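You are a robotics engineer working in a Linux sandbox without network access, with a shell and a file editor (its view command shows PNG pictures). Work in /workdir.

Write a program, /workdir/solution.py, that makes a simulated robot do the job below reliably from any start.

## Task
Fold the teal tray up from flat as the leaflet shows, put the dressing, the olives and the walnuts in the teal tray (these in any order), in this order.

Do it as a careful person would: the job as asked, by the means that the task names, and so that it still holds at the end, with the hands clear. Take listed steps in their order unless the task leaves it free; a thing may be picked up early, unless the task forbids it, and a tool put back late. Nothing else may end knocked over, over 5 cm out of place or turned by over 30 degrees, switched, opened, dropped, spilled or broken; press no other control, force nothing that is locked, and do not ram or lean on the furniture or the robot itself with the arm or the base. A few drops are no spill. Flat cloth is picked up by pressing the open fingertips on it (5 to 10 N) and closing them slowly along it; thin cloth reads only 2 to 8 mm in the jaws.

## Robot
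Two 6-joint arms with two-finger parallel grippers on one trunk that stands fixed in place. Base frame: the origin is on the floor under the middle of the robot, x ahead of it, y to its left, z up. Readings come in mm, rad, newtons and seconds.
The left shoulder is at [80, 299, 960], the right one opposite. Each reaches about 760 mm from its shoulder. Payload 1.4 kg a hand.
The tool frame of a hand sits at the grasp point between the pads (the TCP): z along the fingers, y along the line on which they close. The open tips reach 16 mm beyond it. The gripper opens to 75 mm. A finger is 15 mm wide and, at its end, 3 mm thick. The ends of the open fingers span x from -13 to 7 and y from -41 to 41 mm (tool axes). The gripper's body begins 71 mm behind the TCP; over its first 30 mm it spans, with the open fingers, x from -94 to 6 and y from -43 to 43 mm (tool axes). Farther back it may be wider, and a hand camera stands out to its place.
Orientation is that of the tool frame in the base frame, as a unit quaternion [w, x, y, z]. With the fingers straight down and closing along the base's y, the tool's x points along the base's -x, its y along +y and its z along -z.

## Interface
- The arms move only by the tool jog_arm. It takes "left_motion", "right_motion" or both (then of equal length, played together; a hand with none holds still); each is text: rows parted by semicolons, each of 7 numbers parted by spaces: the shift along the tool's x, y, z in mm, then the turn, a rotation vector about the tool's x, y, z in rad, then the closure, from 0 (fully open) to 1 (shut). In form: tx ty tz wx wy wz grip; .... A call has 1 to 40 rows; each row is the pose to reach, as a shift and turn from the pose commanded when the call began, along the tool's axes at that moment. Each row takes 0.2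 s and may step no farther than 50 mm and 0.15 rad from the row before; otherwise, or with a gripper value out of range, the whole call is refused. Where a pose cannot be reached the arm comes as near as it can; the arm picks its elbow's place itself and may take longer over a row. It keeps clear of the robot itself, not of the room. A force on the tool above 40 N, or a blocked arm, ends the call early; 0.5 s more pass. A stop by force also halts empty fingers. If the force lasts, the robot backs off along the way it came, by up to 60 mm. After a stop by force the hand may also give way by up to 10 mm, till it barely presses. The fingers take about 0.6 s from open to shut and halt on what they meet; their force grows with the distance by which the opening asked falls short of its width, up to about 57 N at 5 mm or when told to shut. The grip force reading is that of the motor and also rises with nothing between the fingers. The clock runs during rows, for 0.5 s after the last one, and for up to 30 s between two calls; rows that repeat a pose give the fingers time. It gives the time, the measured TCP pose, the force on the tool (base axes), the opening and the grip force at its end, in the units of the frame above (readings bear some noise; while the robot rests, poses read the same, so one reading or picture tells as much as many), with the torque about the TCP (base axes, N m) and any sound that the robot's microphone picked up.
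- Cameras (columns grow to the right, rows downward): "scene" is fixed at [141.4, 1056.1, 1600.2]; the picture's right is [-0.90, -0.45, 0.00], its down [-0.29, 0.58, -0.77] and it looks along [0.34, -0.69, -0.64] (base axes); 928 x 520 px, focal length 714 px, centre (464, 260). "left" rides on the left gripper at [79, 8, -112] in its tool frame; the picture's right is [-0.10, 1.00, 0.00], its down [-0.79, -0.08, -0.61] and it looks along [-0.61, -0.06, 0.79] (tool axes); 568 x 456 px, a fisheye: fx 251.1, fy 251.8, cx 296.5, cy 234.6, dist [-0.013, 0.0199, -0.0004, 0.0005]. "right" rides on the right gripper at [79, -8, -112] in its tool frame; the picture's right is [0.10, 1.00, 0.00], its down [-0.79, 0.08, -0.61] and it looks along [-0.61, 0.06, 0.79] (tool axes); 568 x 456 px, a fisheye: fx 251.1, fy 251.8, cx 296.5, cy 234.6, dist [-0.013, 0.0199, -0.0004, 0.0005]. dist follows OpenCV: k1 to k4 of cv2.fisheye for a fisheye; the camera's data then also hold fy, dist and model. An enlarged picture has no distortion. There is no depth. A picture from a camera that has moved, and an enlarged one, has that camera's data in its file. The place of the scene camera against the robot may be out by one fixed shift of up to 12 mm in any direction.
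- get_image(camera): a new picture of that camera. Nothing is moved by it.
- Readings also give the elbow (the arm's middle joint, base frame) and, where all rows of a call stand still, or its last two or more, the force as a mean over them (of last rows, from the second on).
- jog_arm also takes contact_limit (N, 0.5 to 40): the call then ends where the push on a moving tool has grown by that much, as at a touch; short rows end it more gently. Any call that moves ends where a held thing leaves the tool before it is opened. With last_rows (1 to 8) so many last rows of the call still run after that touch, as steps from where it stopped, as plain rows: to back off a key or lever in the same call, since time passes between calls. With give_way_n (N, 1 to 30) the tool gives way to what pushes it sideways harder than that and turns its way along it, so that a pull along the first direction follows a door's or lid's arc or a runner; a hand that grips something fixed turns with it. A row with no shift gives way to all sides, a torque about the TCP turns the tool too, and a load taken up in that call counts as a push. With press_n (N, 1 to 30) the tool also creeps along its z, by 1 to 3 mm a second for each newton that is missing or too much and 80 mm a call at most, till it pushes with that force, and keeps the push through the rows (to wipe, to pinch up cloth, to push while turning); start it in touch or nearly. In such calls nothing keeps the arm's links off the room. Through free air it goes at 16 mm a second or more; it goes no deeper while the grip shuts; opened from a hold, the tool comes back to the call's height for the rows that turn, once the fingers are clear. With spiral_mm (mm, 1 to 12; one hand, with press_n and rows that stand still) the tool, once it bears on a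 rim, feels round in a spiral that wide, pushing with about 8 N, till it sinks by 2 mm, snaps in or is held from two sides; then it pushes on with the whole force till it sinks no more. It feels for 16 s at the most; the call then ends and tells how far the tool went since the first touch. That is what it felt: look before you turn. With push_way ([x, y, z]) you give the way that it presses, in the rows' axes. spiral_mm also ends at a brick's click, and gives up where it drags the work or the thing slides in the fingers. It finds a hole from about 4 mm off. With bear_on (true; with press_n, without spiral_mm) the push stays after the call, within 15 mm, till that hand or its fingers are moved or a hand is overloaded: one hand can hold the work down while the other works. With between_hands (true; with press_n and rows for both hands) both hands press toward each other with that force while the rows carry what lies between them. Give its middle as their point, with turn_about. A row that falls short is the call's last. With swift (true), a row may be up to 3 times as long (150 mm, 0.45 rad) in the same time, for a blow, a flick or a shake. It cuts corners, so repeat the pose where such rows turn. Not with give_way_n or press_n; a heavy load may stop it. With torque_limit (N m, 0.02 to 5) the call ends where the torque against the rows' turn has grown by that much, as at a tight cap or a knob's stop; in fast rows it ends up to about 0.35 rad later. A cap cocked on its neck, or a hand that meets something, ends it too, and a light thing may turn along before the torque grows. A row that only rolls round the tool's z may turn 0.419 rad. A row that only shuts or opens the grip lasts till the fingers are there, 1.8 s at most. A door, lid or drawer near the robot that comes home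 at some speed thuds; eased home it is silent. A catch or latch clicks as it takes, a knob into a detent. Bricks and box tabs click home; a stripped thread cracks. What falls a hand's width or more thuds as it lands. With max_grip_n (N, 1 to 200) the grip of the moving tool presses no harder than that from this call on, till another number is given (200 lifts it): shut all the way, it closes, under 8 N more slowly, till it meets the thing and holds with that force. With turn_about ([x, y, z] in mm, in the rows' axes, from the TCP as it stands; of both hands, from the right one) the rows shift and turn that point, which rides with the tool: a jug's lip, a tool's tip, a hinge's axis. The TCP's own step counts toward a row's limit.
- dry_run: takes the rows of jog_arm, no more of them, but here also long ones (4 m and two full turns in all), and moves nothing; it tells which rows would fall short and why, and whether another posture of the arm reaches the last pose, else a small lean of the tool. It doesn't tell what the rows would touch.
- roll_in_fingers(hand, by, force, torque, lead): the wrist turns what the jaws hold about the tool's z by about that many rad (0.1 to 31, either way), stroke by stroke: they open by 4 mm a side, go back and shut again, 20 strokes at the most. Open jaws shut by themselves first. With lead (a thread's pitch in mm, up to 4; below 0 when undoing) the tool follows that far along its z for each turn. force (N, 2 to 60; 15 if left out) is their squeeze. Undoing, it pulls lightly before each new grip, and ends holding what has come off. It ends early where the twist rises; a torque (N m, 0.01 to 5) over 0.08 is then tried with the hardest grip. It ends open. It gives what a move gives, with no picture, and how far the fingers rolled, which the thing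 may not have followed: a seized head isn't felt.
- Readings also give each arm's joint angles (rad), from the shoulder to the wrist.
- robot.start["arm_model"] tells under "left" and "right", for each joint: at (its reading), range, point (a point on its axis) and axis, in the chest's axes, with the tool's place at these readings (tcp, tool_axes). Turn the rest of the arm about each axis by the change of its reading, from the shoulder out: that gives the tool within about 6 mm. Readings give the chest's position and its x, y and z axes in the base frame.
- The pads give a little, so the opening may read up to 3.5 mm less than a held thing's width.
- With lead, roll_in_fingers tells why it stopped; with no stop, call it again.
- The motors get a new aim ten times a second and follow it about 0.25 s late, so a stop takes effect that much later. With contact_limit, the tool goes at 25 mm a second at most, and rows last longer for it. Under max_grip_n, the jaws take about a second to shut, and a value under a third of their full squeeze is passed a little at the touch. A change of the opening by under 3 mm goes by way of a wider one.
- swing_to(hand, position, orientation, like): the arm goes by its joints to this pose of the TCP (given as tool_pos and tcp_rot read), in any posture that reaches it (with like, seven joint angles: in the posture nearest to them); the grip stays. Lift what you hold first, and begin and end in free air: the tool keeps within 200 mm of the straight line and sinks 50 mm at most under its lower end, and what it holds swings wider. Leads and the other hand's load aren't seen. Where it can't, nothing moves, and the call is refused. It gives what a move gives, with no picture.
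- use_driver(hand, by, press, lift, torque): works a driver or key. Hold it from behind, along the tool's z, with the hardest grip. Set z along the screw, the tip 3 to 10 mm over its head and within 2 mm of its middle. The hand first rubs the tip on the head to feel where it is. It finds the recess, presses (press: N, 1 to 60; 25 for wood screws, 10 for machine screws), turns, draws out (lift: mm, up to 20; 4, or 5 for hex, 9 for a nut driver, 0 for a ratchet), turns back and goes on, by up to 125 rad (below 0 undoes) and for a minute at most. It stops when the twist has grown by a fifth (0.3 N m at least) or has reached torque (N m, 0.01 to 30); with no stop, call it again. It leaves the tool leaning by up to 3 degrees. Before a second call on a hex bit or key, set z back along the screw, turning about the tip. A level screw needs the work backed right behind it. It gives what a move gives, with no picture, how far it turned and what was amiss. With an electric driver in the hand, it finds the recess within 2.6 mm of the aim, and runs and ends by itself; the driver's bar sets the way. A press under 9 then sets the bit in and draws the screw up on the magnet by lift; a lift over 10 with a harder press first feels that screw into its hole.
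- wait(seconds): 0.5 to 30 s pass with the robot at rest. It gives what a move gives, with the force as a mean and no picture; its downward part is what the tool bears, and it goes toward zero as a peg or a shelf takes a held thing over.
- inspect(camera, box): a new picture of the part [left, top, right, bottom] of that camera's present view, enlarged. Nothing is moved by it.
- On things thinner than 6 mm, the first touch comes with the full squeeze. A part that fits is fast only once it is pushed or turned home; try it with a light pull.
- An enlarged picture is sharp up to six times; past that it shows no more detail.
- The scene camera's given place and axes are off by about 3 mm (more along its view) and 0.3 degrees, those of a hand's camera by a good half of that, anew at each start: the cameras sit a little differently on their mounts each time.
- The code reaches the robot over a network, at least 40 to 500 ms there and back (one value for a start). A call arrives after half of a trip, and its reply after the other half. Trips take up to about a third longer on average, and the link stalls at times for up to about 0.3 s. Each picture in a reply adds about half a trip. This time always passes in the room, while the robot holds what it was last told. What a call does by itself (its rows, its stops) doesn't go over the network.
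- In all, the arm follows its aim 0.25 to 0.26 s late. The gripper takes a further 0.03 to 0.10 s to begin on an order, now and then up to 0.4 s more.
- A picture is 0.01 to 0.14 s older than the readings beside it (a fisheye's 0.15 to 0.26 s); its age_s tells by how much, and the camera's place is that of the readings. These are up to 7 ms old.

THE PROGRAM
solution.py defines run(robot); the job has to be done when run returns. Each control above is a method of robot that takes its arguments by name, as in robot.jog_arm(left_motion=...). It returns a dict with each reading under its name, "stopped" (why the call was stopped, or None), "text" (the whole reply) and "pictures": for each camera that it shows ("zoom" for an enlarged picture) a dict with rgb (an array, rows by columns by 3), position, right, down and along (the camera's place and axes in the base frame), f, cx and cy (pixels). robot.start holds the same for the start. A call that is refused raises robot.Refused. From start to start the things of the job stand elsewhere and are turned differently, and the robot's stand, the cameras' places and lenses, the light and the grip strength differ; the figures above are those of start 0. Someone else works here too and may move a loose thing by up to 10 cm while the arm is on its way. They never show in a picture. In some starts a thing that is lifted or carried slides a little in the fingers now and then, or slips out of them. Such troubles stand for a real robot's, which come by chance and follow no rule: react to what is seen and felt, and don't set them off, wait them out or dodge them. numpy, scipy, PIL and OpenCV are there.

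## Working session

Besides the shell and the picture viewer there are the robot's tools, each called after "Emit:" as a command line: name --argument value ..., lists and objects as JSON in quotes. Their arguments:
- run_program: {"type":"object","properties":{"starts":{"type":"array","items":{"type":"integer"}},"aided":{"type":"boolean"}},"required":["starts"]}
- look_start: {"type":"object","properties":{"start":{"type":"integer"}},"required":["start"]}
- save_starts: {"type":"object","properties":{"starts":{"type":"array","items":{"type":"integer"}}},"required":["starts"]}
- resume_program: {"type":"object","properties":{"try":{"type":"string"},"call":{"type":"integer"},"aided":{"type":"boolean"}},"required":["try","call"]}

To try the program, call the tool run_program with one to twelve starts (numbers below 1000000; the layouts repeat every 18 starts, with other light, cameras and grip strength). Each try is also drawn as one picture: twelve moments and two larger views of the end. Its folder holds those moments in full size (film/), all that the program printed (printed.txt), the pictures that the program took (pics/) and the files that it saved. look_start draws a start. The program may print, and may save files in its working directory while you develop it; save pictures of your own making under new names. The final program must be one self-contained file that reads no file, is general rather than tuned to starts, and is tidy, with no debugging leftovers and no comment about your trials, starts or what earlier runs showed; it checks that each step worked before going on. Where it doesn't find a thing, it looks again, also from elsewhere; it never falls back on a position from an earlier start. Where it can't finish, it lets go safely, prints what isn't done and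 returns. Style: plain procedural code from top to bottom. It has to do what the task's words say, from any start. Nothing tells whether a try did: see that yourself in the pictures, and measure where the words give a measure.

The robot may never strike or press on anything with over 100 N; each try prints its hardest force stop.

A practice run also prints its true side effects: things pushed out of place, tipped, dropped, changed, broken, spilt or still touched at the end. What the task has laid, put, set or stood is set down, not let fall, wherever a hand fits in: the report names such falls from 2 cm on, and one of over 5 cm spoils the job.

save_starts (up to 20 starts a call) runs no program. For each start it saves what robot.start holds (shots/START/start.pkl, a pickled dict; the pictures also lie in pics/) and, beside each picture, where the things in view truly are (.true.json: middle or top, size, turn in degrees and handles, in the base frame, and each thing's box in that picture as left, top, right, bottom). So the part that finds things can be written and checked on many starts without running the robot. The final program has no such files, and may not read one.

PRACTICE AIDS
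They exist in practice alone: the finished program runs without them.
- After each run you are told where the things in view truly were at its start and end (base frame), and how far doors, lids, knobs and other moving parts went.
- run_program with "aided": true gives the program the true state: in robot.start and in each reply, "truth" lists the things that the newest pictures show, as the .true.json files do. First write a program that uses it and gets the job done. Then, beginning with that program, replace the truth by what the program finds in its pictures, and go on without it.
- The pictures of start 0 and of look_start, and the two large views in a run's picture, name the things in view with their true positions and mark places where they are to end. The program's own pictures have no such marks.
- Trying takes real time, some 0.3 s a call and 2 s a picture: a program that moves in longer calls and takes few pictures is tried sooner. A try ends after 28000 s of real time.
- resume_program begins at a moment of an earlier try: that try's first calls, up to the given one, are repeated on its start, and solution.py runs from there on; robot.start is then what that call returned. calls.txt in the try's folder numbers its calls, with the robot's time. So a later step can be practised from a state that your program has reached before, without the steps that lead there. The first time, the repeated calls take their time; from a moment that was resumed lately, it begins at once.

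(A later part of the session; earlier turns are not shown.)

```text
truly, at the start (base frame, mm): teal tray middle [440.0, 118.0, 741.0], turned 82.0 degrees; dressing middle [433.0, -237.0, 796.0], turned 107.0 degrees; teal tray inside top [436.0, 118.0, 742.0], turned 82.0 degrees; olives middle [462.0, -163.0, 790.0], turned 115.0 degrees; walnuts middle [491.0, -88.0, 783.0], turned 123.0 degrees; teal tray back wall middle [373.0, 127.0, 741.0], turned to -0.0 degrees (shut 90.0, open 0.0); teal tray left back ear middle [359.0, 5.0, 741.0], turned to 0.0 degrees (shut 90.0, open 0.0); teal tray left outer wall middle [423.0, -8.0, 741.0], turned to -0.0 degrees (shut 90.0, open 0.0); teal tray left wall top middle [419.0, -31.0, 741.0], turned to 0.0 degrees (shut 90.0, open 0.0); teal tray left inner wall middle [416.0, -54.0, 741.0], turned to 0.0 degrees (shut 90.0, open 0.0); teal tray right back ear middle [392.0, 248.0, 741.0], turned to -0.0 degrees (shut 90.0, open 0.0); teal tray left front ear middle [488.0, -12.0, 741.0], turned to 0.0 degrees (shut 90.0, open 0.0); teal tray front wall middle [506.0, 109.0, 741.0], turned to -0.0 degrees (shut 90.0, open 0.0); teal tray right outer wall middle [457.0, 244.0, 741.0], turned to 0.0 degrees (shut 90.0, open 0.0); teal tray right wall top middle [460.0, 267.0, 741.0], turned to -0.0 degrees (shut 90.0, open 0.0); teal tray right inner wall middle [463.0, 289.0, 741.0], turned to -0.0 degrees (shut 90.0, open 0.0)
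truly, at the end (base frame, mm): teal tray middle [375.0, 197.0, 741.0], turned 75.0 degrees; dressing middle [397.0, 259.0, 786.0], turned 160.0 degrees; teal tray inside top [371.0, 198.0, 742.0], turned 75.0 degrees; olives middle [380.0, 204.0, 780.0], turned 158.0 degrees; walnuts middle [358.0, 148.0, 773.0], turned 159.0 degrees; teal tray right wall top middle [403.0, 297.0, 783.0], turned to 89.4 degrees (shut 90.0, open 0.0); teal tray right outer wall middle [404.0, 300.0, 762.0], turned to 89.3 degrees (shut 90.0, open 0.0); teal tray right inner wall middle [402.0, 295.0, 763.0], turned to 89.6 degrees (shut 90.0, open 0.0); prep board middle [462.0, -163.0, 746.0], turned 159.0 degrees; teal tray back wall middle [331.0, 210.0, 762.0], turned to 90.0 degrees (shut 90.0, open 0.0); teal tray front wall middle [420.0, 185.0, 762.0], turned to 90.1 degrees (shut 90.0, open 0.0); teal tray left wall top middle [348.0, 97.0, 783.0], turned to 89.9 degrees (shut 90.0, open 0.0); teal tray left outer wall middle [347.0, 95.0, 762.0], turned to 89.3 degrees (shut 90.0, open 0.0); teal tray left front ear middle [373.0, 90.0, 760.0], turned to 89.4 degrees (shut 90.0, open 0.0); teal tray left inner wall middle [348.0, 100.0, 763.0], turned to 89.1 degrees (shut 90.0, open 0.0)
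truly, parts that move: teal tray back wall turns from 90 (shut) to 0 (open) degrees: -0 at the start, -0.1 to 153.2 on the way, 90 at the end; teal tray left back ear turns from 90 (shut) to 0 (open) degrees: 0 at the start, -44.3 to 167.3 on the way, 89.4 at the end; teal tray left outer wall turns from 90 (shut) to 0 (open) degrees: -0 at the start, -0.1 to 90.7 on the way, 89.3 at the end; teal tray left wall top turns from 90 (shut) to 0 (open) degrees: 0 at the start, 0 to 101.6 on the way, 89.9 at the end; teal tray left inner wall turns from 90 (shut) to 0 (open) degrees: 0 at the start, 0 to 104.8 on the way, 89.1 at the end; teal tray right back ear turns from 90 (shut) to 0 (open) degrees: -0 at the start, -44.3 to 163.8 on the way, 89.3 at the end; teal tray left front ear turns from 90 (shut) to 0 (open) degrees: 0 at the start, -25.7 to 167 on the way, 89.4 at the end; teal tray front wall turns from 90 (shut) to 0 (open) degrees: -0 at the start, -0 to 147.9 on the way, 90.1 at the end

start 514: the program ran to its end; ended at 923 s after 422 calls; force stops 0; side effects: none; picture: runs/109_start514/film.png
truly, at the start (base frame, mm): teal tray middle [375.0, 18.0, 741.0], turned 94.0 degrees; dressing middle [318.0, -372.0, 796.0], turned 51.0 degrees; teal tray inside top [371.0, 18.0, 742.0], turned 94.0 degrees; olives middle [396.0, -354.0, 790.0], turned 59.0 degrees; walnuts middle [474.0, -336.0, 783.0], turned 67.0 degrees; teal tray back wall middle [308.0, 14.0, 741.0], turned to -0.0 degrees (shut 90.0, open 0.0); teal tray right back ear middle [302.0, 136.0, 741.0], turned to 0.0 degrees (shut 90.0, open 0.0); teal tray left back ear middle [318.0, -108.0, 741.0], turned to 0.0 degrees (shut 90.0, open 0.0); teal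 tray right outer wall middle [367.0, 145.0, 741.0], turned to 0.0 degrees (shut 90.0, open 0.0); teal tray right wall top middle [365.0, 168.0, 741.0], turned to -0.0 degrees (shut 90.0, open 0.0); teal tray front wall middle [442.0, 23.0, 741.0], turned to -0.0 degrees (shut 90.0, open 0.0); teal tray left outer wall middle [383.0, -108.0, 741.0], turned to 0.0 degrees (shut 90.0, open 0.0); teal tray right inner wall middle [364.0, 191.0, 741.0], turned to -0.0 degrees (shut 90.0, open 0.0); teal tray left wall top middle [385.0, -132.0, 741.0], turned to -0.0 degrees (shut 90.0, open 0.0); teal tray right front ear middle [432.0, 145.0, 741.0], turned to 0.0 degrees (shut 90.0, open 0.0); teal tray left inner wall middle [386.0, -154.0, 741.0], turned to -0.0 degrees (shut 90.0, open 0.0)
truly, at the end (base frame, mm): teal tray middle [365.0, 149.0, 741.0], turned 76.0 degrees; dressing middle [377.0, 217.0, 786.0], turned 96.0 degrees; teal tray inside top [361.0, 150.0, 742.0], turned 76.0 degrees; olives middle [365.0, 165.0, 780.0], turned 124.0 degrees; walnuts middle [350.0, 97.0, 773.0], turned 141.0 degrees; teal tray right wall top middle [390.0, 249.0, 783.0], turned to 90.1 degrees (shut 90.0, open 0.0); teal tray right outer wall middle [390.0, 252.0, 762.0], turned to 89.3 degrees (shut 90.0, open 0.0); teal tray right inner wall middle [389.0, 247.0, 763.0], turned to 88.9 degrees (shut 90.0, open 0.0); teal tray left wall top middle [340.0, 48.0, 783.0], turned to 87.4 degrees (shut 90.0, open 0.0); prep board middle [396.0, -354.0, 746.0], turned 103.0 degrees; teal tray left outer wall middle [339.0, 46.0, 762.0], turned to 89.3 degrees (shut 90.0, open 0.0); teal tray left inner wall middle [341.0, 51.0, 763.0], turned to 91.6 degrees (shut 90.0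, open 0.0); teal tray back wall middle [320.0, 160.0, 762.0], turned to 89.9 degrees (shut 90.0, open 0.0); teal tray front wall middle [409.0, 138.0, 762.0], turned to 90.0 degrees (shut 90.0, open 0.0); tray leaflet middle [583.0, 170.0, 873.0], turned -84.0 degrees
truly, parts that move: teal tray back wall turns from 90 (shut) to 0 (open) degrees: -0 at the start, -0.1 to 150.2 on the way, 89.9 at the end; teal tray right back ear turns from 90 (shut) to 0 (open) degrees: 0 at the start, -30.6 to 167.1 on the way, 89.3 at the end; teal tray left back ear turns from 90 (shut) to 0 (open) degrees: 0 at the start, -30.6 to 166.7 on the way, 89.3 at the end; teal tray right outer wall turns from 90 (shut) to 0 (open) degrees: 0 at the start, 0 to 90.7 on the way, 89.3 at the end; teal tray right wall top turns from 90 (shut) to 0 (open) degrees: -0 at the start, -0 to 101.8 on the way, 90.1 at the end; teal tray front wall turns from 90 (shut) to 0 (open) degrees: -0 at the start, -0 to 142.9 on the way, 90 at the end; teal tray left outer wall turns from 90 (shut) to 0 (open) degrees: 0 at the start, 0 to 90.8 on the way, 89.3 at the end; teal tray right inner wall turns from 90 (shut) to 0 (open) degrees: -0 at the start, -0 to 103.5 on the way, 88.9 at the end

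start 515: the program ran to its end; ended at 488 s after 270 calls; force stops 0; side effects: none; picture: runs/109_start515/film.png
truly, at the start (base frame, mm): teal tray middle [461.0, 333.0, 741.0], turned -101.0 degrees; dressing middle [530.0, -128.0, 796.0], turned -132.0 degrees; teal tray inside top [465.0, 332.0, 742.0], turned -101.0 degrees; olives middle [451.0, -142.0, 790.0], turned -124.0 degrees; walnuts middle [372.0, -155.0, 783.0], turned -116.0 degrees; teal tray front wall middle [395.0, 346.0, 741.0], turned to -0.0 degrees (shut 90.0, open 0.0); teal tray right front ear middle [373.0, 226.0, 741.0], turned to 0.0 degrees (shut 90.0, open 0.0); teal tray right outer wall middle [436.0, 209.0, 741.0], turned to 0.0 degrees (shut 90.0, open 0.0); teal tray right wall top middle [432.0, 186.0, 741.0], turned to -0.0 degrees (shut 90.0, open 0.0); teal tray right inner wall middle [427.0, 164.0, 741.0], turned to -0.0 degrees (shut 90.0, open 0.0); teal tray back wall middle [527.0, 320.0, 741.0], turned to -0.0 degrees (shut 90.0, open 0.0); teal tray right back ear middle [501.0, 200.0, 741.0], turned to 0.0 degrees (shut 90.0, open 0.0); teal tray left front ear middle [421.0, 466.0, 741.0], turned to 0.0 degrees (shut 90.0, open 0.0); teal tray left outer wall middle [486.0, 458.0, 741.0], turned to 0.0 degrees (shut 90.0, open 0.0); teal tray left wall top middle [491.0, 481.0, 741.0], turned to -0.0 degrees (shut 90.0, open 0.0); teal tray left back ear middle [549.0, 440.0, 741.0], turned to 0.0 degrees (shut 90.0, open 0.0)
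truly, at the end (base frame, mm): teal tray middle [408.0, 138.0, 741.0], turned -85.0 degrees; dressing middle [530.0, -128.0, 796.0], turned -132.0 degrees; teal tray inside top [412.0, 139.0, 742.0], turned -85.0 degrees; olives middle [451.0, -142.0, 790.0], turned -124.0 degrees; teal tray left back ear middle [445.0, 265.0, 760.0], turned to -0.7 degrees (shut 90.0, open 0.0); teal tray left front ear middle [339.0, 255.0, 756.0], turned to 0.4 degrees (shut 90.0, open 0.0); teal tray right back ear middle [467.0, 21.0, 760.0], turned to -0.7 degrees (shut 90.0, open 0.0); teal tray back wall middle [456.0, 143.0, 762.0], turned to 85.4 degrees (shut 90.0, open 0.0); teal tray left outer wall middle [397.0, 265.0, 741.0], turned to 0.0 degrees (shut 90.0, open 0.0); teal tray right front ear middle [361.0, 11.0, 756.0], turned to 0.4 degrees (shut 90.0, open 0.0); teal tray front wall middle [349.0, 133.0, 757.0], turned to 48.9 degrees (shut 90.0, open 0.0); teal tray left wall top middle [395.0, 288.0, 741.0], turned to 0.3 degrees (shut 90.0, open 0.0); teal tray right outer wall middle [419.0, 12.0, 741.0], turned to 0.1 degrees (shut 90.0, open 0.0); teal tray right wall top middle [421.0, -11.0, 741.0], turned to 0.4 degrees (shut 90.0, open 0.0); teal tray left inner wall middle [393.0, 311.0, 741.0], turned to -0.0 degrees (shut 90.0, open 0.0); teal tray right inner wall middle [423.0, -34.0, 741.0], turned to -0.0 degrees (shut 90.0, open 0.0)
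truly, parts that move: teal tray front wall turns from 90 (shut) to 0 (open) degrees: -0 at the start, -0 to 110.3 on the way, 48.9 at the end; teal tray right front ear turns from 90 (shut) to 0 (open) degrees: 0 at the start, 0 to 0.5 on the way, 0.4 at the end; teal tray right outer wall turns from 90 (shut) to 0 (open) degrees: 0 at the start, -0.1 to 0.9 on the way, 0.1 at the end; teal tray right wall top turns from 90 (shut) to 0 (open) degrees: -0 at the start, -0 to 0.5 on the way, 0.4 at the end; teal tray right inner wall turns from 90 (shut) to 0 (open) degrees: -0 at the start, -0 to -0 on the way, -0 at the end; teal tray back wall turns from 90 (shut) to 0 (open) degrees: -0 at the start, -0 to 143.7 on the way, 85.4 at the end; teal tray right back ear turns from 90 (shut) to 0 (open) degrees: 0 at the start, -13.1 to 0.5 on the way, -0.7 at the end; teal tray left front ear turns from 90 (shut) to 0 (open) degrees: 0 at the start, 0 to 0.5 on the way, 0.4 at the end
Not done: folding the tray, putting in the dressing, putting in the olives, putting in the walnuts (the wall crease did not stay bent)
```

View /workdir/runs/109_start515/film.png

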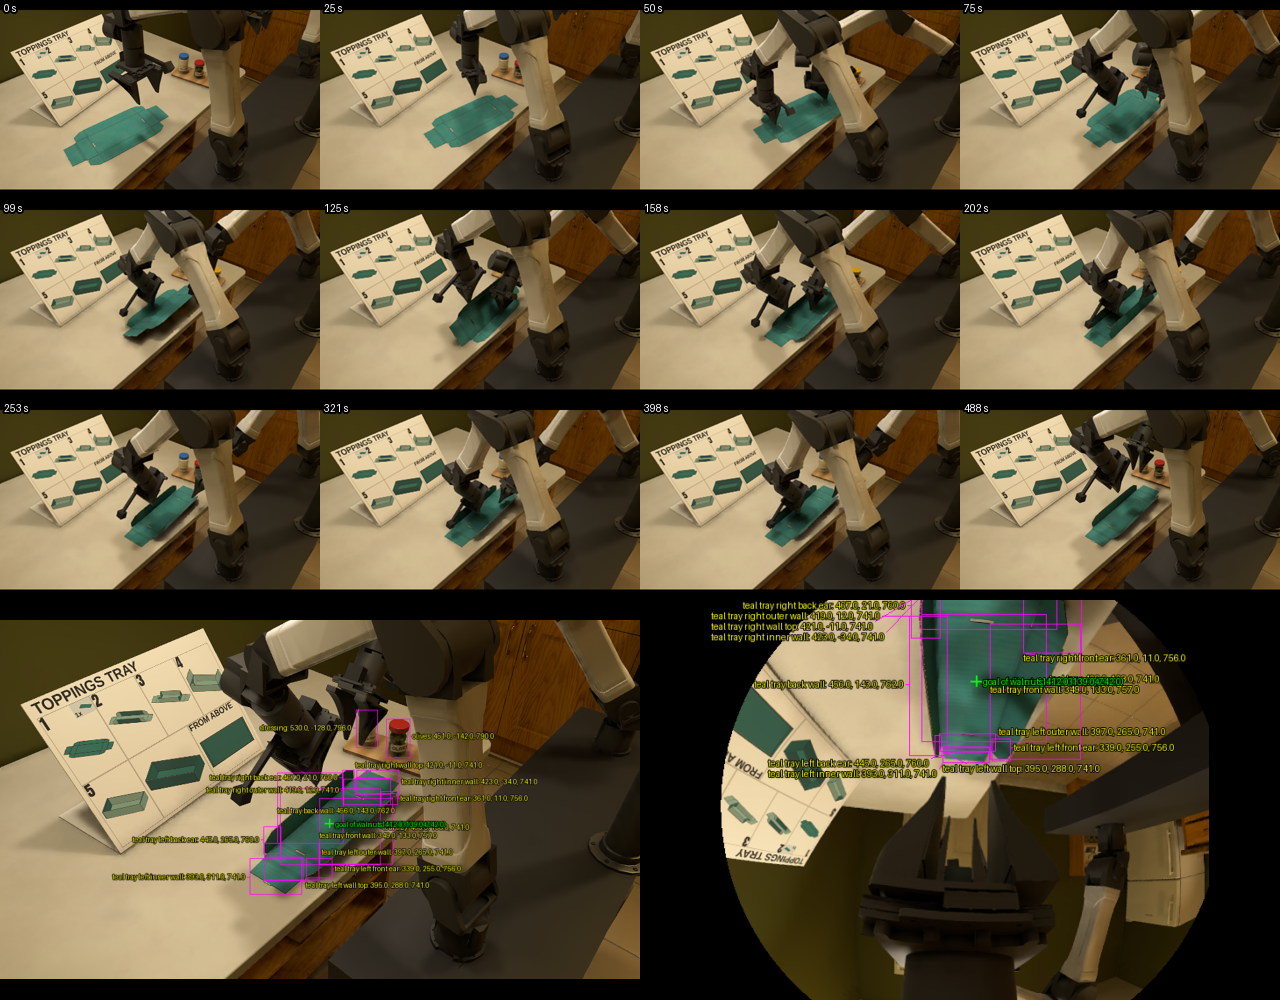

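```bash
cd /workdir && cat src/p2.py
```

```text
# ------------------------------------------------------------------ survey

def require(condition, failure):
    if not condition:
        raise RuntimeError(failure)


def find_blank():
    """Find the flat blank and the table's edge through the left hand's camera."""
    for place in (None, (300, 150, 1040), (330, 320, 1040), (330, 0, 1040)):
        if place:
            glide('left', pose(place, lean(0, 10)), closure=0)
        view = take_picture('left')
        fit = fit_tray(view, search_tray(view, on_table(450, 150, 90), {}, 300, 90), {})
        if well_seen(fit):
            correction = levelling(view, fit.tray)
            view.pose, tray = correction @ view.pose, correction @ fit.tray
            S.tray = {hand: on_table(*tray[:2, 3], yaw_of(tray) % 180) for hand in HANDS}
            S.edge = find_table_edge(view, tray)
            return
    raise RuntimeError('the blank was not found')


def survey_jars():
    """Look from one place after another for the lids of the waiting jars; one in the tray waits no more."""
    found, names = {}, list(S.waiting)
    for y, azimuth, tilt in ((-200, 5, 22), (-230, 5, 42), (-350, 0, 15), (-100, 25, 25), (50, 35, 15), (None,) * 3):
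        if all(name in found for name in names):
            break
        if y is not None:
            glide('right', pose([330, y, 1060], lean(azimuth, tilt)), closure=0)
        view = take_picture('scene' if y is None else 'right')
        fit = max((fit_tray(view, guess, S.angles) for guess in
                   (S.tray['right'], search_tray(view, S.tray['right'], S.angles, 120, 30))), key=quality)
        note('look', 'right', view, (), fit)
        tray = S.tray['right']
        if y is not None and well_seen(fit, 0.3 if S.folded else 0.9):       # jars may hide part of it
            correction = levelling(view, fit.tray)
            view.pose, tray = correction @ view.pose, correction @ fit.tray
            if gap_between(S.tray['right'], tray)[0] > 50:
                S.tray['right'] = tray
        for name in names:
            lid = None if name in found else find_lid(view, name, TABLE + BOARD)
            if lid is not None:
                found[name], (u, v, z) = lid, apply(inv(tray), lid)
                if S.folded and abs(u) < 100 and abs(v) < 45 and abs(z - JARS[name]) < 25:
                    S.waiting.remove(name)
        note('survey', view, found)
    return found


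def park_right():
    for _ in range(3):
        S.command['right'] = measured('right')
        height = max(0, 920 - S.command['right'][2, 3])
        if glide('right', lifted('right', height / 2), lifted('right', height), pose([300, -170, 990], lean(35, 20))):
            return


def clear_of_jars(x, jars):
    """The y at which the blank, and the right hand at work on it, keep clear of the jars."""
    beside = [lid[1] + 275 - max(0, abs(lid[0] - x) - 90) for lid in jars.values()]
    return min(max([140, *beside]), 200, 560 - 0.85 * x)


def rest_pose(hand):
    """Over the hand's own end of the tray, from where its camera sees all the panels."""
    return at(hand, [END[hand] * 70, 0, 85], from_end(hand, 36))


def watch(hand, free=()):
    """Go to the rest pose and find the tray again, wherever it has got to."""
    for height in (0, 70, 150):
        goal = raised(rest_pose(hand), height)
        over = raised(goal, 70 * (gap_between(S.command[hand], goal)[0] > 160))
        glide(hand, lifted(hand, max(0, (over - S.command[hand])[2, 3])), over, goal, closure=1)
        before = S.tray[hand]
        if look(hand, free, span=150):
            if gap_between(before, S.tray[hand])[0] > 30:
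                S.tray[OTHER[hand]] = S.tray[hand]
            return
    raise RuntimeError('the tray was lost from sight')


# --------------------------------------------------------- sliding the blank

def hover(hand, u, height, travel=(0, 0, 0)):
    """Bring shut fingers over a spot on the blank's middle line, no more tilted than reach demands.

    Close to the shoulder the hand is turned so that its camera stands out to the side."""
    spot = apply(S.tray[hand], [u, 0, 0])
    nearest = min(distance_to(hand, spot), distance_to(hand, spot + travel))
    azimuth = azimuth_to(hand, spot) - END[hand] * np.interp(nearest, (200, 310), (70, 0))
    for tilt in range(5, 56, 5):
        axes = lean(azimuth, tilt)
        if all(in_reach(hand, placed(spot + way, axes, HEEL), 0.9) for way in (travel, [0, 0, height])):
            break
    return arrive(hand, [u, 0, height], rot_z(-yaw_of(S.tray[hand])) @ axes,
                  within=4 + height / 4, closure=1, span=150)


def drag(spots, shift, turn):
    """Press fingertips on the flat blank, each at its u, and slide it by a shift and a turn."""
    ways, pulls, touch = {}, {}, {}
    parts = np.linspace(0, 1, int(max(np.linalg.norm(shift) / 10, abs(turn) / 3)) + 3)

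    def pressing(hand, way, pull, down=12):
        return loaded(hand, pose(way) @ touch[hand], pull - vec(0, 0, down), HEEL)

    for hand, u in spots.items():
        arm = u * S.tray[hand][:3, 0] * [1, 1, 0]
        way = np.array([shift * part + rot_z(turn * part) @ arm - arm for part in parts])
        steps = np.gradient(way, axis=0)
        steps /= np.linalg.norm(steps, axis=1, keepdims=True) + 0.2
        ways[hand], pulls[hand] = way + 7 * steps * parts[:, None], 7 * steps
        if not (hover(hand, u, 110, way[-1]) and hover(hand, u, 15, way[-1])):
            return
        touch[hand] = raised(S.command[hand], CARD - tip_in_tray(hand)[2])
    going = (move({hand: [pressing(hand, 0, 0, down) for down in (0, 4, 8, 12)] for hand in spots}, step=6)
             and move({hand: [pressing(hand, *row) for row in zip(ways[hand], pulls[hand])] for hand in spots},
                      step=12, press_n=15))
    aims = {hand: ways[hand][-1] for hand in spots}
    for _ in range(3):
        short = {hand: (apply(touch[hand], HEEL) + ways[hand][-1] - apply(measured(hand), HEEL)) * [1, 1, 0]
                 for hand in spots}
        note('short', short, [S.reading[h + '_wrist_force'] for h in spots])
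        if not (going and 6 < max(map(np.linalg.norm, short.values())) < 40):
            break
        aims = {hand: aims[hand] + short[hand] for hand in spots}
        going = move({hand: [pressing(hand, aims[hand], pulls[hand][-1])] for hand in spots}, step=5, press_n=15)
    move({hand: [placed(apply(measured(hand), HEEL) + [0, 0, z], touch[hand][:3, :3], HEEL) for z in (8, 25, 90)]
          for hand in spots}, step=20)
    for hand, tray in S.tray.items():
        S.tray[hand] = pose(shift) @ turned_about(tray[:3, 3], rot_z(turn)) @ tray


def slide_blank(goal):
    """Bring the flat blank to where both hands can work on it."""
    for attempt in range(12):
        require(hover('left', 0, 110) or hover('left', 0, 220), 'the blank was lost from sight')
        tray = S.tray['right'] = S.tray['left']
        shift, turn = (goal - tray)[:3, 3] * [1, 1, 0], yaw_of(goal) - yaw_of(tray)
        note('slide', shift, turn)
        leeway = 1 + max(0, attempt - 2) / 6
        if np.linalg.norm(shift) < 12 * leeway and abs(turn) < 6 * leeway:
            for hand in HANDS:
                watch(hand)
            return
        room = vec(max(0, S.edge + 35 + 125 * abs(tray[0, 0]) - goal[0, 3]), 0, 0)
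        if abs(turn) < 6 * leeway or np.linalg.norm(shift + room) > 45:
            drag({'left': 0}, shift + room, 0)
        else:
            drag({'left': 125, 'right': -125}, shift, turn)
            park_right()
    raise RuntimeError('the blank could not be slid into reach')


# ---------------------------------------------------------- the long walls

def press_down(hand, spot, axes, force, outward):
    """The rows that bring a fingertip down on the card and make it bear on it, less after force stops."""
    force = max(force - 4 * S.stops, 0.75 * force)
    return [at(hand, [*spot, CARD], axes)] + [
        pushing(hand, [*spot, CARD], axes, vec(0, outward, -force) * part) for part in (0.3, 0.65, 1)]


def lift_off(hand, spot, axes, height):
    move({hand: [at(hand, [*spot, z], axes) for z in (CARD, 8, height)]}, step=20)


def crease_wall(wall):
    """One hand holds a long wall flat; the other swings the rest of the blank up from its far rim.

    A rim that lies on the table is lifted by the friction of the outer finger's pad."""
    side = -wall[1]
    lifter, holder = ('right', 'left') if side > 0 else ('left', 'right')
    tilt, u, spot = (14, -70, (0, -64)) if side > 0 else (20, 80, (-18, 64))
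    holding, held = from_end(holder, 36), max(0, S.angles[wall] - 2)
    rim = 92 * vec(*cos_sin(held)) + 42 * vec(*cos_sin(max(0, S.angles['wall', side]) + held))
    radius, slope = np.linalg.norm(rim), np.degrees(np.arctan2(rim[1], rim[0]))
    flat = rim[1] < 14
    low = 0 if flat else rim[1] - 12
    v = rim[0] - 46 + (rim[1] - low) * 0.2
    for tilt in range(tilt, 33, 3):
        axes = rot_z(14 * flat) @ rot_x(-4 * side * flat) @ from_end(lifter, tilt)
        if in_reach(lifter, at(lifter, [u, 0, 120], axes)):
            break
    clear = 5 + min(S.attempt, 3)
    inward = 9 if rim[1] < 6 else 6

    def finger(gap=56):
        point = HEEL + [0, (gap / 2 if flat else -2.2) * side * np.sign(axes[1, 1]), 0]
        return point, 1 - gap / 75 * flat

    def at_rim(out, z, share, down):
        force = vec(0, -side * inward * share, -down * flat)
        return pushing(lifter, [u, side * (v + out), low + z], axes, force, point)

    def swung(angle, share=1):
        c, s = cos_sin(angle + slope)
        point, closure = finger(np.interp(angle, (15, 42), (56, 10)))
        return pushing(lifter, [u, side * (radius * c - 46), radius * s - rim[1] + low + sunk], axes,
                       vec(0, -side * inward * share, 0), point), closure

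    point, closure = finger()
    glide(lifter, at(lifter, [u, side * 105, 55], axes, point), closure=closure)
    arrive(holder, [*spot, 45], holding, within=30, closure=1, span=150)
    arrive(holder, [*spot, 8 + held / 2], holding, within=3)
    look(lifter, span=45)
    arrive(lifter, [u, side * (v + clear if held < 1 else 96), low + 5], axes, point, within=1.5)
    move({holder: press_down(holder, spot, holding, 30, 5 * side),
          lifter: [S.command[lifter], at_rim(clear, 3, 0, 0), at_rim(clear, 0, 0, 0), at_rim(clear, 0, 0, 10)]})
    sunk = np.clip(tip_in_tray(lifter, point)[2], -4, 3) if flat else 0
    nudges = [(0.6, 7), (1, 7), (1.4, 7), (1.4, 7), (1, 10), (0.6, 14), (0.6, 14), (1, 11)]
    move({lifter: [at_rim(0, sunk, share, down) for share, down in nudges]})
    note('tip', 'push', lifter, point)
    arc = [angle for angle in (0.7, 2, 4, 6.5, 9, 12, 15, *range(18, 62, 4)) if angle + slope < 62]
    move({lifter: [at_rim(0, sunk, 1, down) for down in (8, 5, 3, 1)] + [swung(angle) for angle in arc]})
    dwell(4)
    note('tip', 'top', lifter, finger(10)[0])
    move({lifter: [swung(52 - slope, 0.5), swung(42 - slope, 0), at(lifter, [u, side * 105, 55], axes)]})
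    lift_off(holder, spot, holding, 50)
    glide(holder, rest_pose(holder))
    S.angles[wall] = max(S.angles[wall], 20)
    glide(lifter, lifted(lifter, 25), rest_pose(lifter), closure=1)
    watch('left', WALLS)


def raise_wall(wall):
    """One hand holds the floor down; the other pushes a creased wall up and well past upright."""
    side = wall[1]
    pusher, holder = ('right', 'left') if side > 0 else ('left', 'right')
    ramp, u, spot = 20 * (side > 0), -55 * side, (20 * side, -16 * side)
    axes, holding = rot_x(-ramp) @ from_end(pusher, 40), from_end(holder, 39)
    point = HEEL + [0, -2.2 * side * np.sign(axes[1, 1]), 0]

    def push(v, z, inward, down=0):
        return pushing(pusher, [u, side * v, z], axes, vec(0, -side * inward, -down), point)

    def contact(angle):
        c, s = cos_sin(max(angle, 5))
        z = max(42 * s - np.interp(angle, (start, start + 15, 70, 85), (15, 10, 10, 14)), 5)
        return 46 + 42 * c + (42 * s - z) * max(np.tan(np.radians(12 - ramp)), -c / s) + s, z

    def reached():
        return side * tip_in_tray(pusher, point)[1]

    glide(pusher, at(pusher, [u - 20 * side, side * 105, 65], axes, point), closure=1)
    arrive(holder, [*spot, 60], holding, within=5, closure=1, span=150)
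    move({holder: [at(holder, [*spot, z], holding) for z in (50, 30, 12, 5)]
          + press_down(holder, spot, holding, 26, 4 * side)})
    note('tip', 'press', holder, HEEL)
    look(pusher, [wall], span=45)
    start = min(S.angles[wall], 65)
    v, z = contact(start)
    arrive(pusher, [u, side * (v + 6), z], axes, point, within=3)
    move({pusher: [push(v, z, force) for force in (2, 4, 6)]
          + [push(*contact(angle), 8.5) for angle in np.arange(start, 86, 3)]})
    note('tip', '80', pusher, point)
    if reached() < 60:
        move({pusher: [push(44, 26, 6), push(40, 25, 6, 1), push(36, 24, 6, 1), push(32, 23, 6, 2),
                       push(28, 22, 5.5, 3), push(24, 21, 4.5, 3)]}, hold=1)
        v, z = 24, 21
        for _ in range(7):
            past, height = 46 - reached(), tip_in_tray(pusher, point)[2]
            note('tip', 'over', pusher, point)
            if height < 0.68 * past:
                break
            if past < 19:
                v -= min(23 - past, 7)
            else:
                z = max(z - min(height - 0.58 * past, 8), 5)
            move({pusher: [push(v, z, 4.5, 3 if z == 21 else 6)]}, step=2, hold=1)
        dwell(7)
        note('tip', 'top', pusher, point)
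        move({pusher: [push(28, 21, 3, 2), push(38, 22, 2), push(50, 24, 0)]}, step=25)
        S.angles[wall] = 82
    move({pusher: [at(pusher, [u, side * 75, 32], axes, point),
                   at(pusher, [u - 10 * side, side * 75, 65], axes, point)]}, step=25)
    lift_off(holder, spot, holding, 65)
    glide(holder, rest_pose(holder))
    glide(pusher, rest_pose(pusher))
    watch('left', WALLS + [('ear', 1, side)])
    S.angles['ear', -1, side] = S.angles['ear', 1, side]        # the floor bends both ears back alike


def repeat_until(name, angle, step, *arguments):
    """Do a step until its crease is seen to rest at the angle or more; each attempt asks a degree less."""
    for S.attempt in range(9):
        if S.angles[name] >= angle - S.attempt:
            return
        require(S.attempt < 8, 'the %s crease did not stay bent' % name[0])
        step(*arguments)
        note('step', step.__name__, name)


def at_station(station, step, wall):
    """Do a step on a wall, after sliding the blank back into reach if it has strayed."""
    distance, angle = gap_between(S.tray['left'], station)
    stretch = distance_to('right', S.tray['left'][:3, 3]) - max(590, distance_to('right', station[:3, 3]))
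    if distance > 50 or angle > 0.3 or stretch > 15:
        park_right()
        slide_blank(station)
    step(wall)


def fold_long_walls(station):
    slide_blank(station)
    for step, angle in ((crease_wall, 17), (raise_wall, 79)):
        for wall in WALLS:
            repeat_until(wall, angle, at_station, station, step, wall)
```

```bash
cd /workdir && cut -c1-110 runs/109_start515/calls.txt | sed -n 1,275p | awk '{print $1,$2,$3,$4,$5}' | paste - - - - | head -80; ls runs/109_start515/pics | grep png | tr '\n' ' '
```

```text
1 0.1 s get_image 	2 3.8 s jog_arm 	3 3.9 s get_image 	4 6.5 s jog_arm 
5 6.7 s get_image 	6 8.4 s jog_arm 	7 8.6 s get_image 	8 10.9 s jog_arm 
9 11.1 s get_image 	10 13.3 s jog_arm 	11 18.8 s jog_arm 	12 20.6 s jog_arm 
13 23.1 s jog_arm 	14 23.2 s get_image 	15 25.1 s jog_arm 	16 25.3 s get_image 
17 27.2 s jog_arm 	18 27.4 s get_image 	19 29.7 s jog_arm 	20 29.9 s get_image 
21 32.0 s jog_arm 	22 34.5 s jog_arm 	23 36.3 s jog_arm 	24 38.0 s jog_arm 
25 38.2 s get_image 	26 40.7 s jog_arm 	27 40.9 s get_image 	28 43.2 s jog_arm 
29 43.4 s get_image 	30 47.1 s jog_arm 	31 47.3 s get_image 	32 49.6 s jog_arm 
33 49.8 s get_image 	34 51.9 s jog_arm 	35 54.4 s jog_arm 	36 56.5 s jog_arm 
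37 60.0 s jog_arm 	38 62.2 s jog_arm 	39 62.4 s get_image 	40 66.0 s jog_arm 
41 67.6 s jog_arm 	42 67.8 s get_image 	43 72.1 s jog_arm 	44 72.4 s get_image 
45 75.2 s jog_arm 	46 77.2 s jog_arm 	47 77.4 s get_image 	48 79.3 s jog_arm 
49 79.5 s get_image 	50 79.8 s get_image 	51 81.7 s jog_arm 	52 81.8 s get_image 
53 83.5 s jog_arm 	54 83.6 s get_image 	55 85.2 s jog_arm 	56 87.5 s jog_arm 
57 92.6 s jog_arm 	58 97.2 s wait 	59 98.7 s jog_arm 	60 100.7 s jog_arm 
61 102.8 s jog_arm 	62 105.3 s jog_arm 	63 106.7 s jog_arm 	64 106.9 s get_image 
65 109.3 s jog_arm 	66 111.4 s jog_arm 	67 111.5 s get_image 	68 113.5 s jog_arm 
69 113.7 s get_image 	70 114.0 s get_image 	71 115.8 s jog_arm 	72 116.0 s get_image 
73 117.6 s jog_arm 	74 119.9 s jog_arm 	75 124.5 s jog_arm 	76 129.2 s wait 
77 130.6 s jog_arm 	78 132.7 s jog_arm 	79 134.6 s jog_arm 	80 136.8 s jog_arm 
81 138.3 s jog_arm 	82 138.4 s get_image 	83 140.9 s jog_arm 	84 142.5 s jog_arm 
85 142.7 s get_image 	86 145.3 s jog_arm 	87 145.5 s get_image 	88 147.6 s jog_arm 
89 147.7 s get_image 	90 149.4 s jog_arm 	91 149.5 s get_image 	92 151.1 s jog_arm 
93 151.3 s get_image 	94 152.9 s jog_arm 	95 153.1 s get_image 	96 157.7 s jog_arm 
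97 159.7 s jog_arm 	98 161.8 s jog_arm 	99 163.1 s jog_arm 	100 164.5 s jog_arm 
101 166.0 s jog_arm 	102 167.4 s jog_arm 	103 168.8 s jog_arm 	104 176.4 s wait 
105 178.0 s jog_arm 	106 179.4 s jog_arm 	107 181.5 s jog_arm 	108 183.2 s jog_arm 
109 185.0 s jog_arm 	110 186.5 s jog_arm 	111 186.6 s get_image 	112 189.1 s jog_arm 
113 190.7 s jog_arm 	114 190.9 s get_image 	115 193.4 s jog_arm 	116 193.6 s get_image 
117 195.7 s jog_arm 	118 195.8 s get_image 	119 201.5 s jog_arm 	120 203.6 s jog_arm 
121 205.8 s jog_arm 	122 213.5 s wait 	123 214.8 s jog_arm 	124 216.2 s jog_arm 
125 218.3 s jog_arm 	126 220.0 s jog_arm 	127 222.0 s jog_arm 	128 223.5 s jog_arm 
129 223.6 s get_image 	130 226.2 s jog_arm 	131 227.8 s jog_arm 	132 228.0 s get_image 
133 230.6 s jog_arm 	134 230.8 s get_image 	135 232.7 s jog_arm 	136 232.8 s get_image 
137 236.9 s jog_arm 	138 238.9 s jog_arm 	139 246.6 s wait 	140 247.9 s jog_arm 
141 249.3 s jog_arm 	142 251.4 s jog_arm 	143 253.0 s jog_arm 	144 255.1 s jog_arm 
145 256.5 s jog_arm 	146 256.7 s get_image 	147 259.2 s jog_arm 	148 260.9 s jog_arm 
149 261.0 s get_image 	150 262.8 s jog_arm 	151 263.0 s get_image 	152 265.6 s jog_arm 
153 265.7 s get_image 	154 267.6 s jog_arm 	155 267.8 s get_image 	156 271.7 s jog_arm 
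157 273.7 s jog_arm 	158 276.2 s jog_arm 	159 283.8 s wait 	160 285.1 s jog_arm 
161 286.5 s jog_arm 	162 288.6 s jog_arm 	163 290.3 s jog_arm 	164 292.3 s jog_arm 
165 293.8 s jog_arm 	166 293.9 s get_image 	167 296.5 s jog_arm 	168 298.2 s jog_arm 
169 298.3 s get_image 	170 300.2 s jog_arm 	171 300.3 s get_image 	172 302.9 s jog_arm 
173 303.1 s get_image 	174 305.0 s jog_arm 	175 305.1 s get_image 	176 308.8 s jog_arm 
177 310.9 s jog_arm 	178 313.4 s jog_arm 	179 321.0 s wait 	180 322.3 s jog_arm 
181 323.7 s jog_arm 	182 325.8 s jog_arm 	183 327.4 s jog_arm 	184 329.5 s jog_arm 
185 330.9 s jog_arm 	186 331.1 s get_image 	187 333.7 s jog_arm 	188 335.3 s jog_arm 
189 335.5 s get_image 	190 337.3 s jog_arm 	191 337.5 s get_image 	192 340.1 s jog_arm 
193 340.3 s get_image 	194 342.4 s jog_arm 	195 342.6 s get_image 	196 346.6 s jog_arm 
197 348.7 s jog_arm 	198 351.0 s jog_arm 	199 358.6 s wait 	200 359.9 s jog_arm 
201 361.4 s jog_arm 	202 363.4 s jog_arm 	203 365.1 s jog_arm 	204 367.1 s jog_arm 
205 368.6 s jog_arm 	206 368.8 s get_image 	207 371.3 s jog_arm 	208 373.0 s jog_arm 
209 373.2 s get_image 	210 374.9 s jog_arm 	211 375.1 s get_image 	212 377.7 s jog_arm 
213 377.8 s get_image 	214 379.8 s jog_arm 	215 379.9 s get_image 	216 383.8 s jog_arm 
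217 385.8 s jog_arm 	218 388.1 s jog_arm 	219 395.8 s wait 	220 397.0 s jog_arm 
221 398.5 s jog_arm 	222 400.5 s jog_arm 	223 402.2 s jog_arm 	224 404.2 s jog_arm 
225 405.7 s jog_arm 	226 405.9 s get_image 	227 408.4 s jog_arm 	228 410.1 s jog_arm 
229 410.2 s get_image 	230 412.9 s jog_arm 	231 413.0 s get_image 	232 415.1 s jog_arm 
233 415.3 s get_image 	234 416.9 s jog_arm 	235 417.0 s get_image 	236 418.6 s jog_arm 
237 418.8 s get_image 	238 423.0 s jog_arm 	239 425.1 s jog_arm 	240 427.6 s jog_arm 
241 435.2 s wait 	242 436.5 s jog_arm 	243 438.0 s jog_arm 	244 440.0 s jog_arm 
245 441.7 s jog_arm 	246 443.7 s jog_arm 	247 445.2 s jog_arm 	248 445.3 s get_image 
249 447.9 s jog_arm 	250 449.5 s jog_arm 	251 449.6 s get_image 	252 452.3 s jog_arm 
253 452.4 s get_image 	254 454.5 s jog_arm 	255 454.7 s get_image 	256 458.5 s jog_arm 
257 460.6 s jog_arm 	258 462.9 s jog_arm 	259 470.5 s wait 	260 471.8 s jog_arm 
261 473.2 s jog_arm 	262 475.4 s jog_arm 	263 477.1 s jog_arm 	264 479.1 s jog_arm 
265 480.6 s jog_arm 	266 480.7 s get_image 	267 482.6 s jog_arm 	268 484.4 s jog_arm 
269 485.9 s jog_arm 	270 487.7 s jog_arm 		
000_left.png 000_right.png 000_scene.png 001_left.png 003_right.png 006_left.png 008_left.png 010_left.png 017_left.png 020_left.png 022_left.png 024_left.png 031_left.png 033_left.png 036_left.png 038_right.png 041_right.png 049_left.png 053_left.png 055_right.png 059_left.png 061_left.png 062_right.png 065_right.png 067_right.png 081_left.png 085_right.png 087_right.png 088_left.png 090_left.png 103_left.png 107_right.png 109_left.png 111_left.png 114_left.png 116_left.png 118_left.png 138_left.png 141_left.png 143_right.png 145_right.png 158_left.png 162_left.png 164_right.png 166_right.png 178_left.png 181_left.png 183_left.png 185_right.png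 188_right.png 200_left.png 203_left.png 206_left.png 208_right.png 210_right.png 222_left.png 225_left.png 227_left.png 230_right.png 232_right.png 244_left.png 247_left.png 249_left.png 252_right.png 254_right.png 266_left.png 269_left.png 271_right.png 273_right.png 275_right.png 277_right.png 289_left.png 293_left.png 295_right.png 297_right.png 309_left.png 
```

```bash
cd /workdir; cp solution.py solution_v109.py; rm -rf src_bak7; cp -r src src_bak7; cat src/b.sh; cat src/dbg.py; src/b.sh; sed -n '/^def look/,/^# ---/p' src/p1.py src/p0.py | head -150
```

```text
#!/bin/sh
cd /workdir/src; ./mk.sh $(ls p0.py p1.py p2.py p3.py p4.py p9.py dbg.py -U 2>/dev/null)
import pickle
np.set_printoptions(precision=0,suppress=True,linewidth=200)
D=SimpleNamespace(truth=None,known={},looks=[],calls=0,last=None,flip=1,raw={})
def thing(n):
    for t in D.truth or ():
        if t['name']==n: return t
def tang():
    t=thing('teal tray')
    if not t or not hasattr(S,'tray'): return D.known
    B=S.tray['left']; y=min((t['yaw'],t['yaw']+180),key=lambda y:-np.cos(np.radians(y))*B[0,0]-np.sin(np.radians(y))*B[1,0])
    B=on_table(*t['centre'][:2],y); D.B=B
    for x in D.truth:
        if 'now' in x:
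            p=apply(inv(B),x['pivot']); n=x['name']; u,v=int(np.sign(p[0])),int(np.sign(p[1]))
            D.raw[n]=x['now']
            D.known[('ear',u,v) if 'ear' in n else ('outer',u) if 'outer' in n else ('top',u) if 'top' in n else ('inner',u) if 'inner' in n else ('wall',v)]=x['now']
    return D.known
def astr(a,short=False):
    g=lambda *k:'%.0f'%a[k] if k in a else '?'
    s='W %s %s'%(g('wall',-1),g('wall',1))
    return s if short else s+''.join(' |%s %s o%s t%s i%s'%(g('ear',e,-1),g('ear',e,1),g('outer',e),g('top',e),g('inner',e)) for e in(1,-1))
def tstr():
    a=tang(); t=thing('teal tray')
    return ('(%d %d y%d t%d) '%(*t['centre'][:2],t['yaw']%180,t['tilt']) if t else '')+astr(a,all(abs(v)<8 for k,v in a.items() if k[0]!='wall'))
def log(*a):
    with open('log.txt','a') as f: print('%d %.0fs'%(D.calls,S.reading['time_s']),*a,file=f)
def save():
    pickle.dump(D.looks,open('looks.pkl','wb'))
def note(kind,*a):
    if kind=='reply':
        r=a[0]; D.calls+=1
        if r.get('truth'): D.truth=r['truth']
        extra=[l for l in r['text'].split('\n') if not l.startswith(('left_','right_','left joints','right joints','chest','time_s','stops so far','scene','picture'))]
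        for h in HANDS:
            if h+'_joint angles' in r and r[h+'_joint angles'][3]<0.5: log('   elbow',h[0],'%.2f'%r[h+'_joint angles'][3])
        if extra and 'left_tool_pos' in r and not r.get('pictures'): log('  !',[l[:150] for l in extra])
    elif kind=='look':
        h,view,free,fit=a; tr=dict(tang())
        D.looks.append(dict(call=D.calls,hand=h,lens={k:v for k,v in view.lens.items() if k!='rgb'},png=cv2.imencode('.png',view.lens['rgb'])[1],prior=S.tray[h],pose=view.pose,angles=dict(S.angles),free=list(free),true=tr,tool=measured(h),fit=vars(fit),B=getattr(D,'B',None)))
        log('   look',h[0],fit.edges,'%.2f'%fit.overlap,'' if well_seen(fit,0.3 if S.folded else 0.9) else 'BAD','d%.0f'%gap_between(S.tray[h],fit.tray)[0],apply(inv(fit.tray)@measured(h),HEEL),np.degrees(S.skew[h][:2]),' '.join('%s%s=%.0f/%.0f'%(k[0][0],''.join('+-'[x<0] for x in k[1:]),fit.angles.get(k,0),tr.get(k,-99)) for k in free))
    elif kind=='tip':
        tag,h,p=a; I=inv(S.tray[h])
        if VERBOSE: took(S.robot.get_image(camera=h))
        log('  ',tag,h[0],tip_in_tray(h,p),'c',apply(I@S.command[h],p),'F',I[:3,:3]@S.reading[h+'_wrist_force'],'g',finger_gap(h),tstr() if VERBOSE else '')
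    elif kind=='lid': pass
    elif kind=='jar':
        n,view,lid,seen=a; t=thing(n); tp=np.r_[t['centre'][:2],t['foot_top_z'][1]] if t else None
        D.looks.append(dict(call=D.calls,hand='jar',name=n,lens={k:v for k,v in view.lens.items() if k!='rgb'},png=cv2.imencode('.png',view.lens['rgb'])[1],pose=view.pose,lid=lid,seen=seen,true=tp,thing=t))
        log('   jar',n,'true',tp,'seen-prior',None if seen is None else seen-lid,'seen-true',None if seen is None or tp is None else seen-tp)
    elif kind=='grip':
        t=thing(a[0]); tang()
        log('  grip',a[0],'tcp',measured('right')[:3,3],'c',S.command['right'][:3,3],'F',np.array(S.reading['right_wrist_force']),'g',finger_gap('right'),t and (t['centre'],t.get('tilt'),apply(inv(D.B),t['centre'])))
    elif kind=='survey':
        log('survey',{n:(p-[*thing(n)['centre'][:2],thing(n)['foot_top_z'][1]] if thing(n) else p) for n,p in a[1].items()})
    elif kind=='step': log('STEP',a[1],'est',astr(S.angles),'TRUE',tstr())
    else: log(kind,*a,tstr())
    if kind in('step','slide','mark'):
        with open('state_%d.pkl'%D.calls,'wb') as f: pickle.dump({k:v for k,v in vars(S).items() if k not in('robot','reading')},f)
VERBOSE=False
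_run=run
def run(robot):
    D.truth=robot.start.get('truth')
    try: _run(robot)
    finally: save()
def look(hand, free=(), span=0):
    """Renew a hand's estimate of the tray and of the free crease angles; True if it saw them.

    With a span the tray is also searched for that far from where it was thought to be."""
    S.command[hand] = measured(hand)
    view, guesses = take_picture(hand), [S.tray[hand]]
    if holding_jar():
        mask_held_jar(view)
    if span:
        guesses.append(search_tray(view, S.tray[hand], S.angles, span, 40))
    loose, slack = (free, 25) if free else ([name for name in S.angles if S.angles[name]], 3)
    fit = max((fit_tray(view, guess, S.angles, loose, slack) for guess in guesses), key=quality)
    scanned = scan_creases(view, fit.tray, fit.angles, free)
    if scanned is not fit.angles:
        fit = max(fit, fit_tray(view, fit.tray, scanned, free), key=quality)
    note('look', hand, view, free, fit)
    if not well_seen(fit, 0.6 if holding_jar() else 0.9):
        return False
    tip, tilt = apply(measured(hand), TIP), np.cross(fit.tray[:3, 2], [0, 0, 1])
    S.skew[hand] = S.skew[hand] + rot_z(-azimuth_to(hand, tip)) @ tilt
    S.tray[hand] = turned_about(tip, rotation(tilt)) @ fit.tray
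    if gap_between(S.tray[OTHER[hand]], S.tray[hand])[0] > 60:          # more than the hands ever disagree
        S.tray[OTHER[hand]] = S.tray[hand]
    S.command[hand] = measured(hand)
    S.angles.update({name: fit.angles[name] for name in free})
    return True


def arrive(hand, position, axes, point=HEEL, within=4, closure=None, span=0):
    """Bring a tool point to a position in the tray's frame, correcting by eye."""
    for _ in range(4):
        glide(hand, at(hand, position, axes, point), closure=closure)
        seen = look(hand, span=span)
        if np.linalg.norm(tip_in_tray(hand, point) - position) < within:
            break
    return seen


# ---------------------------------------------------------- seeing the jars
```

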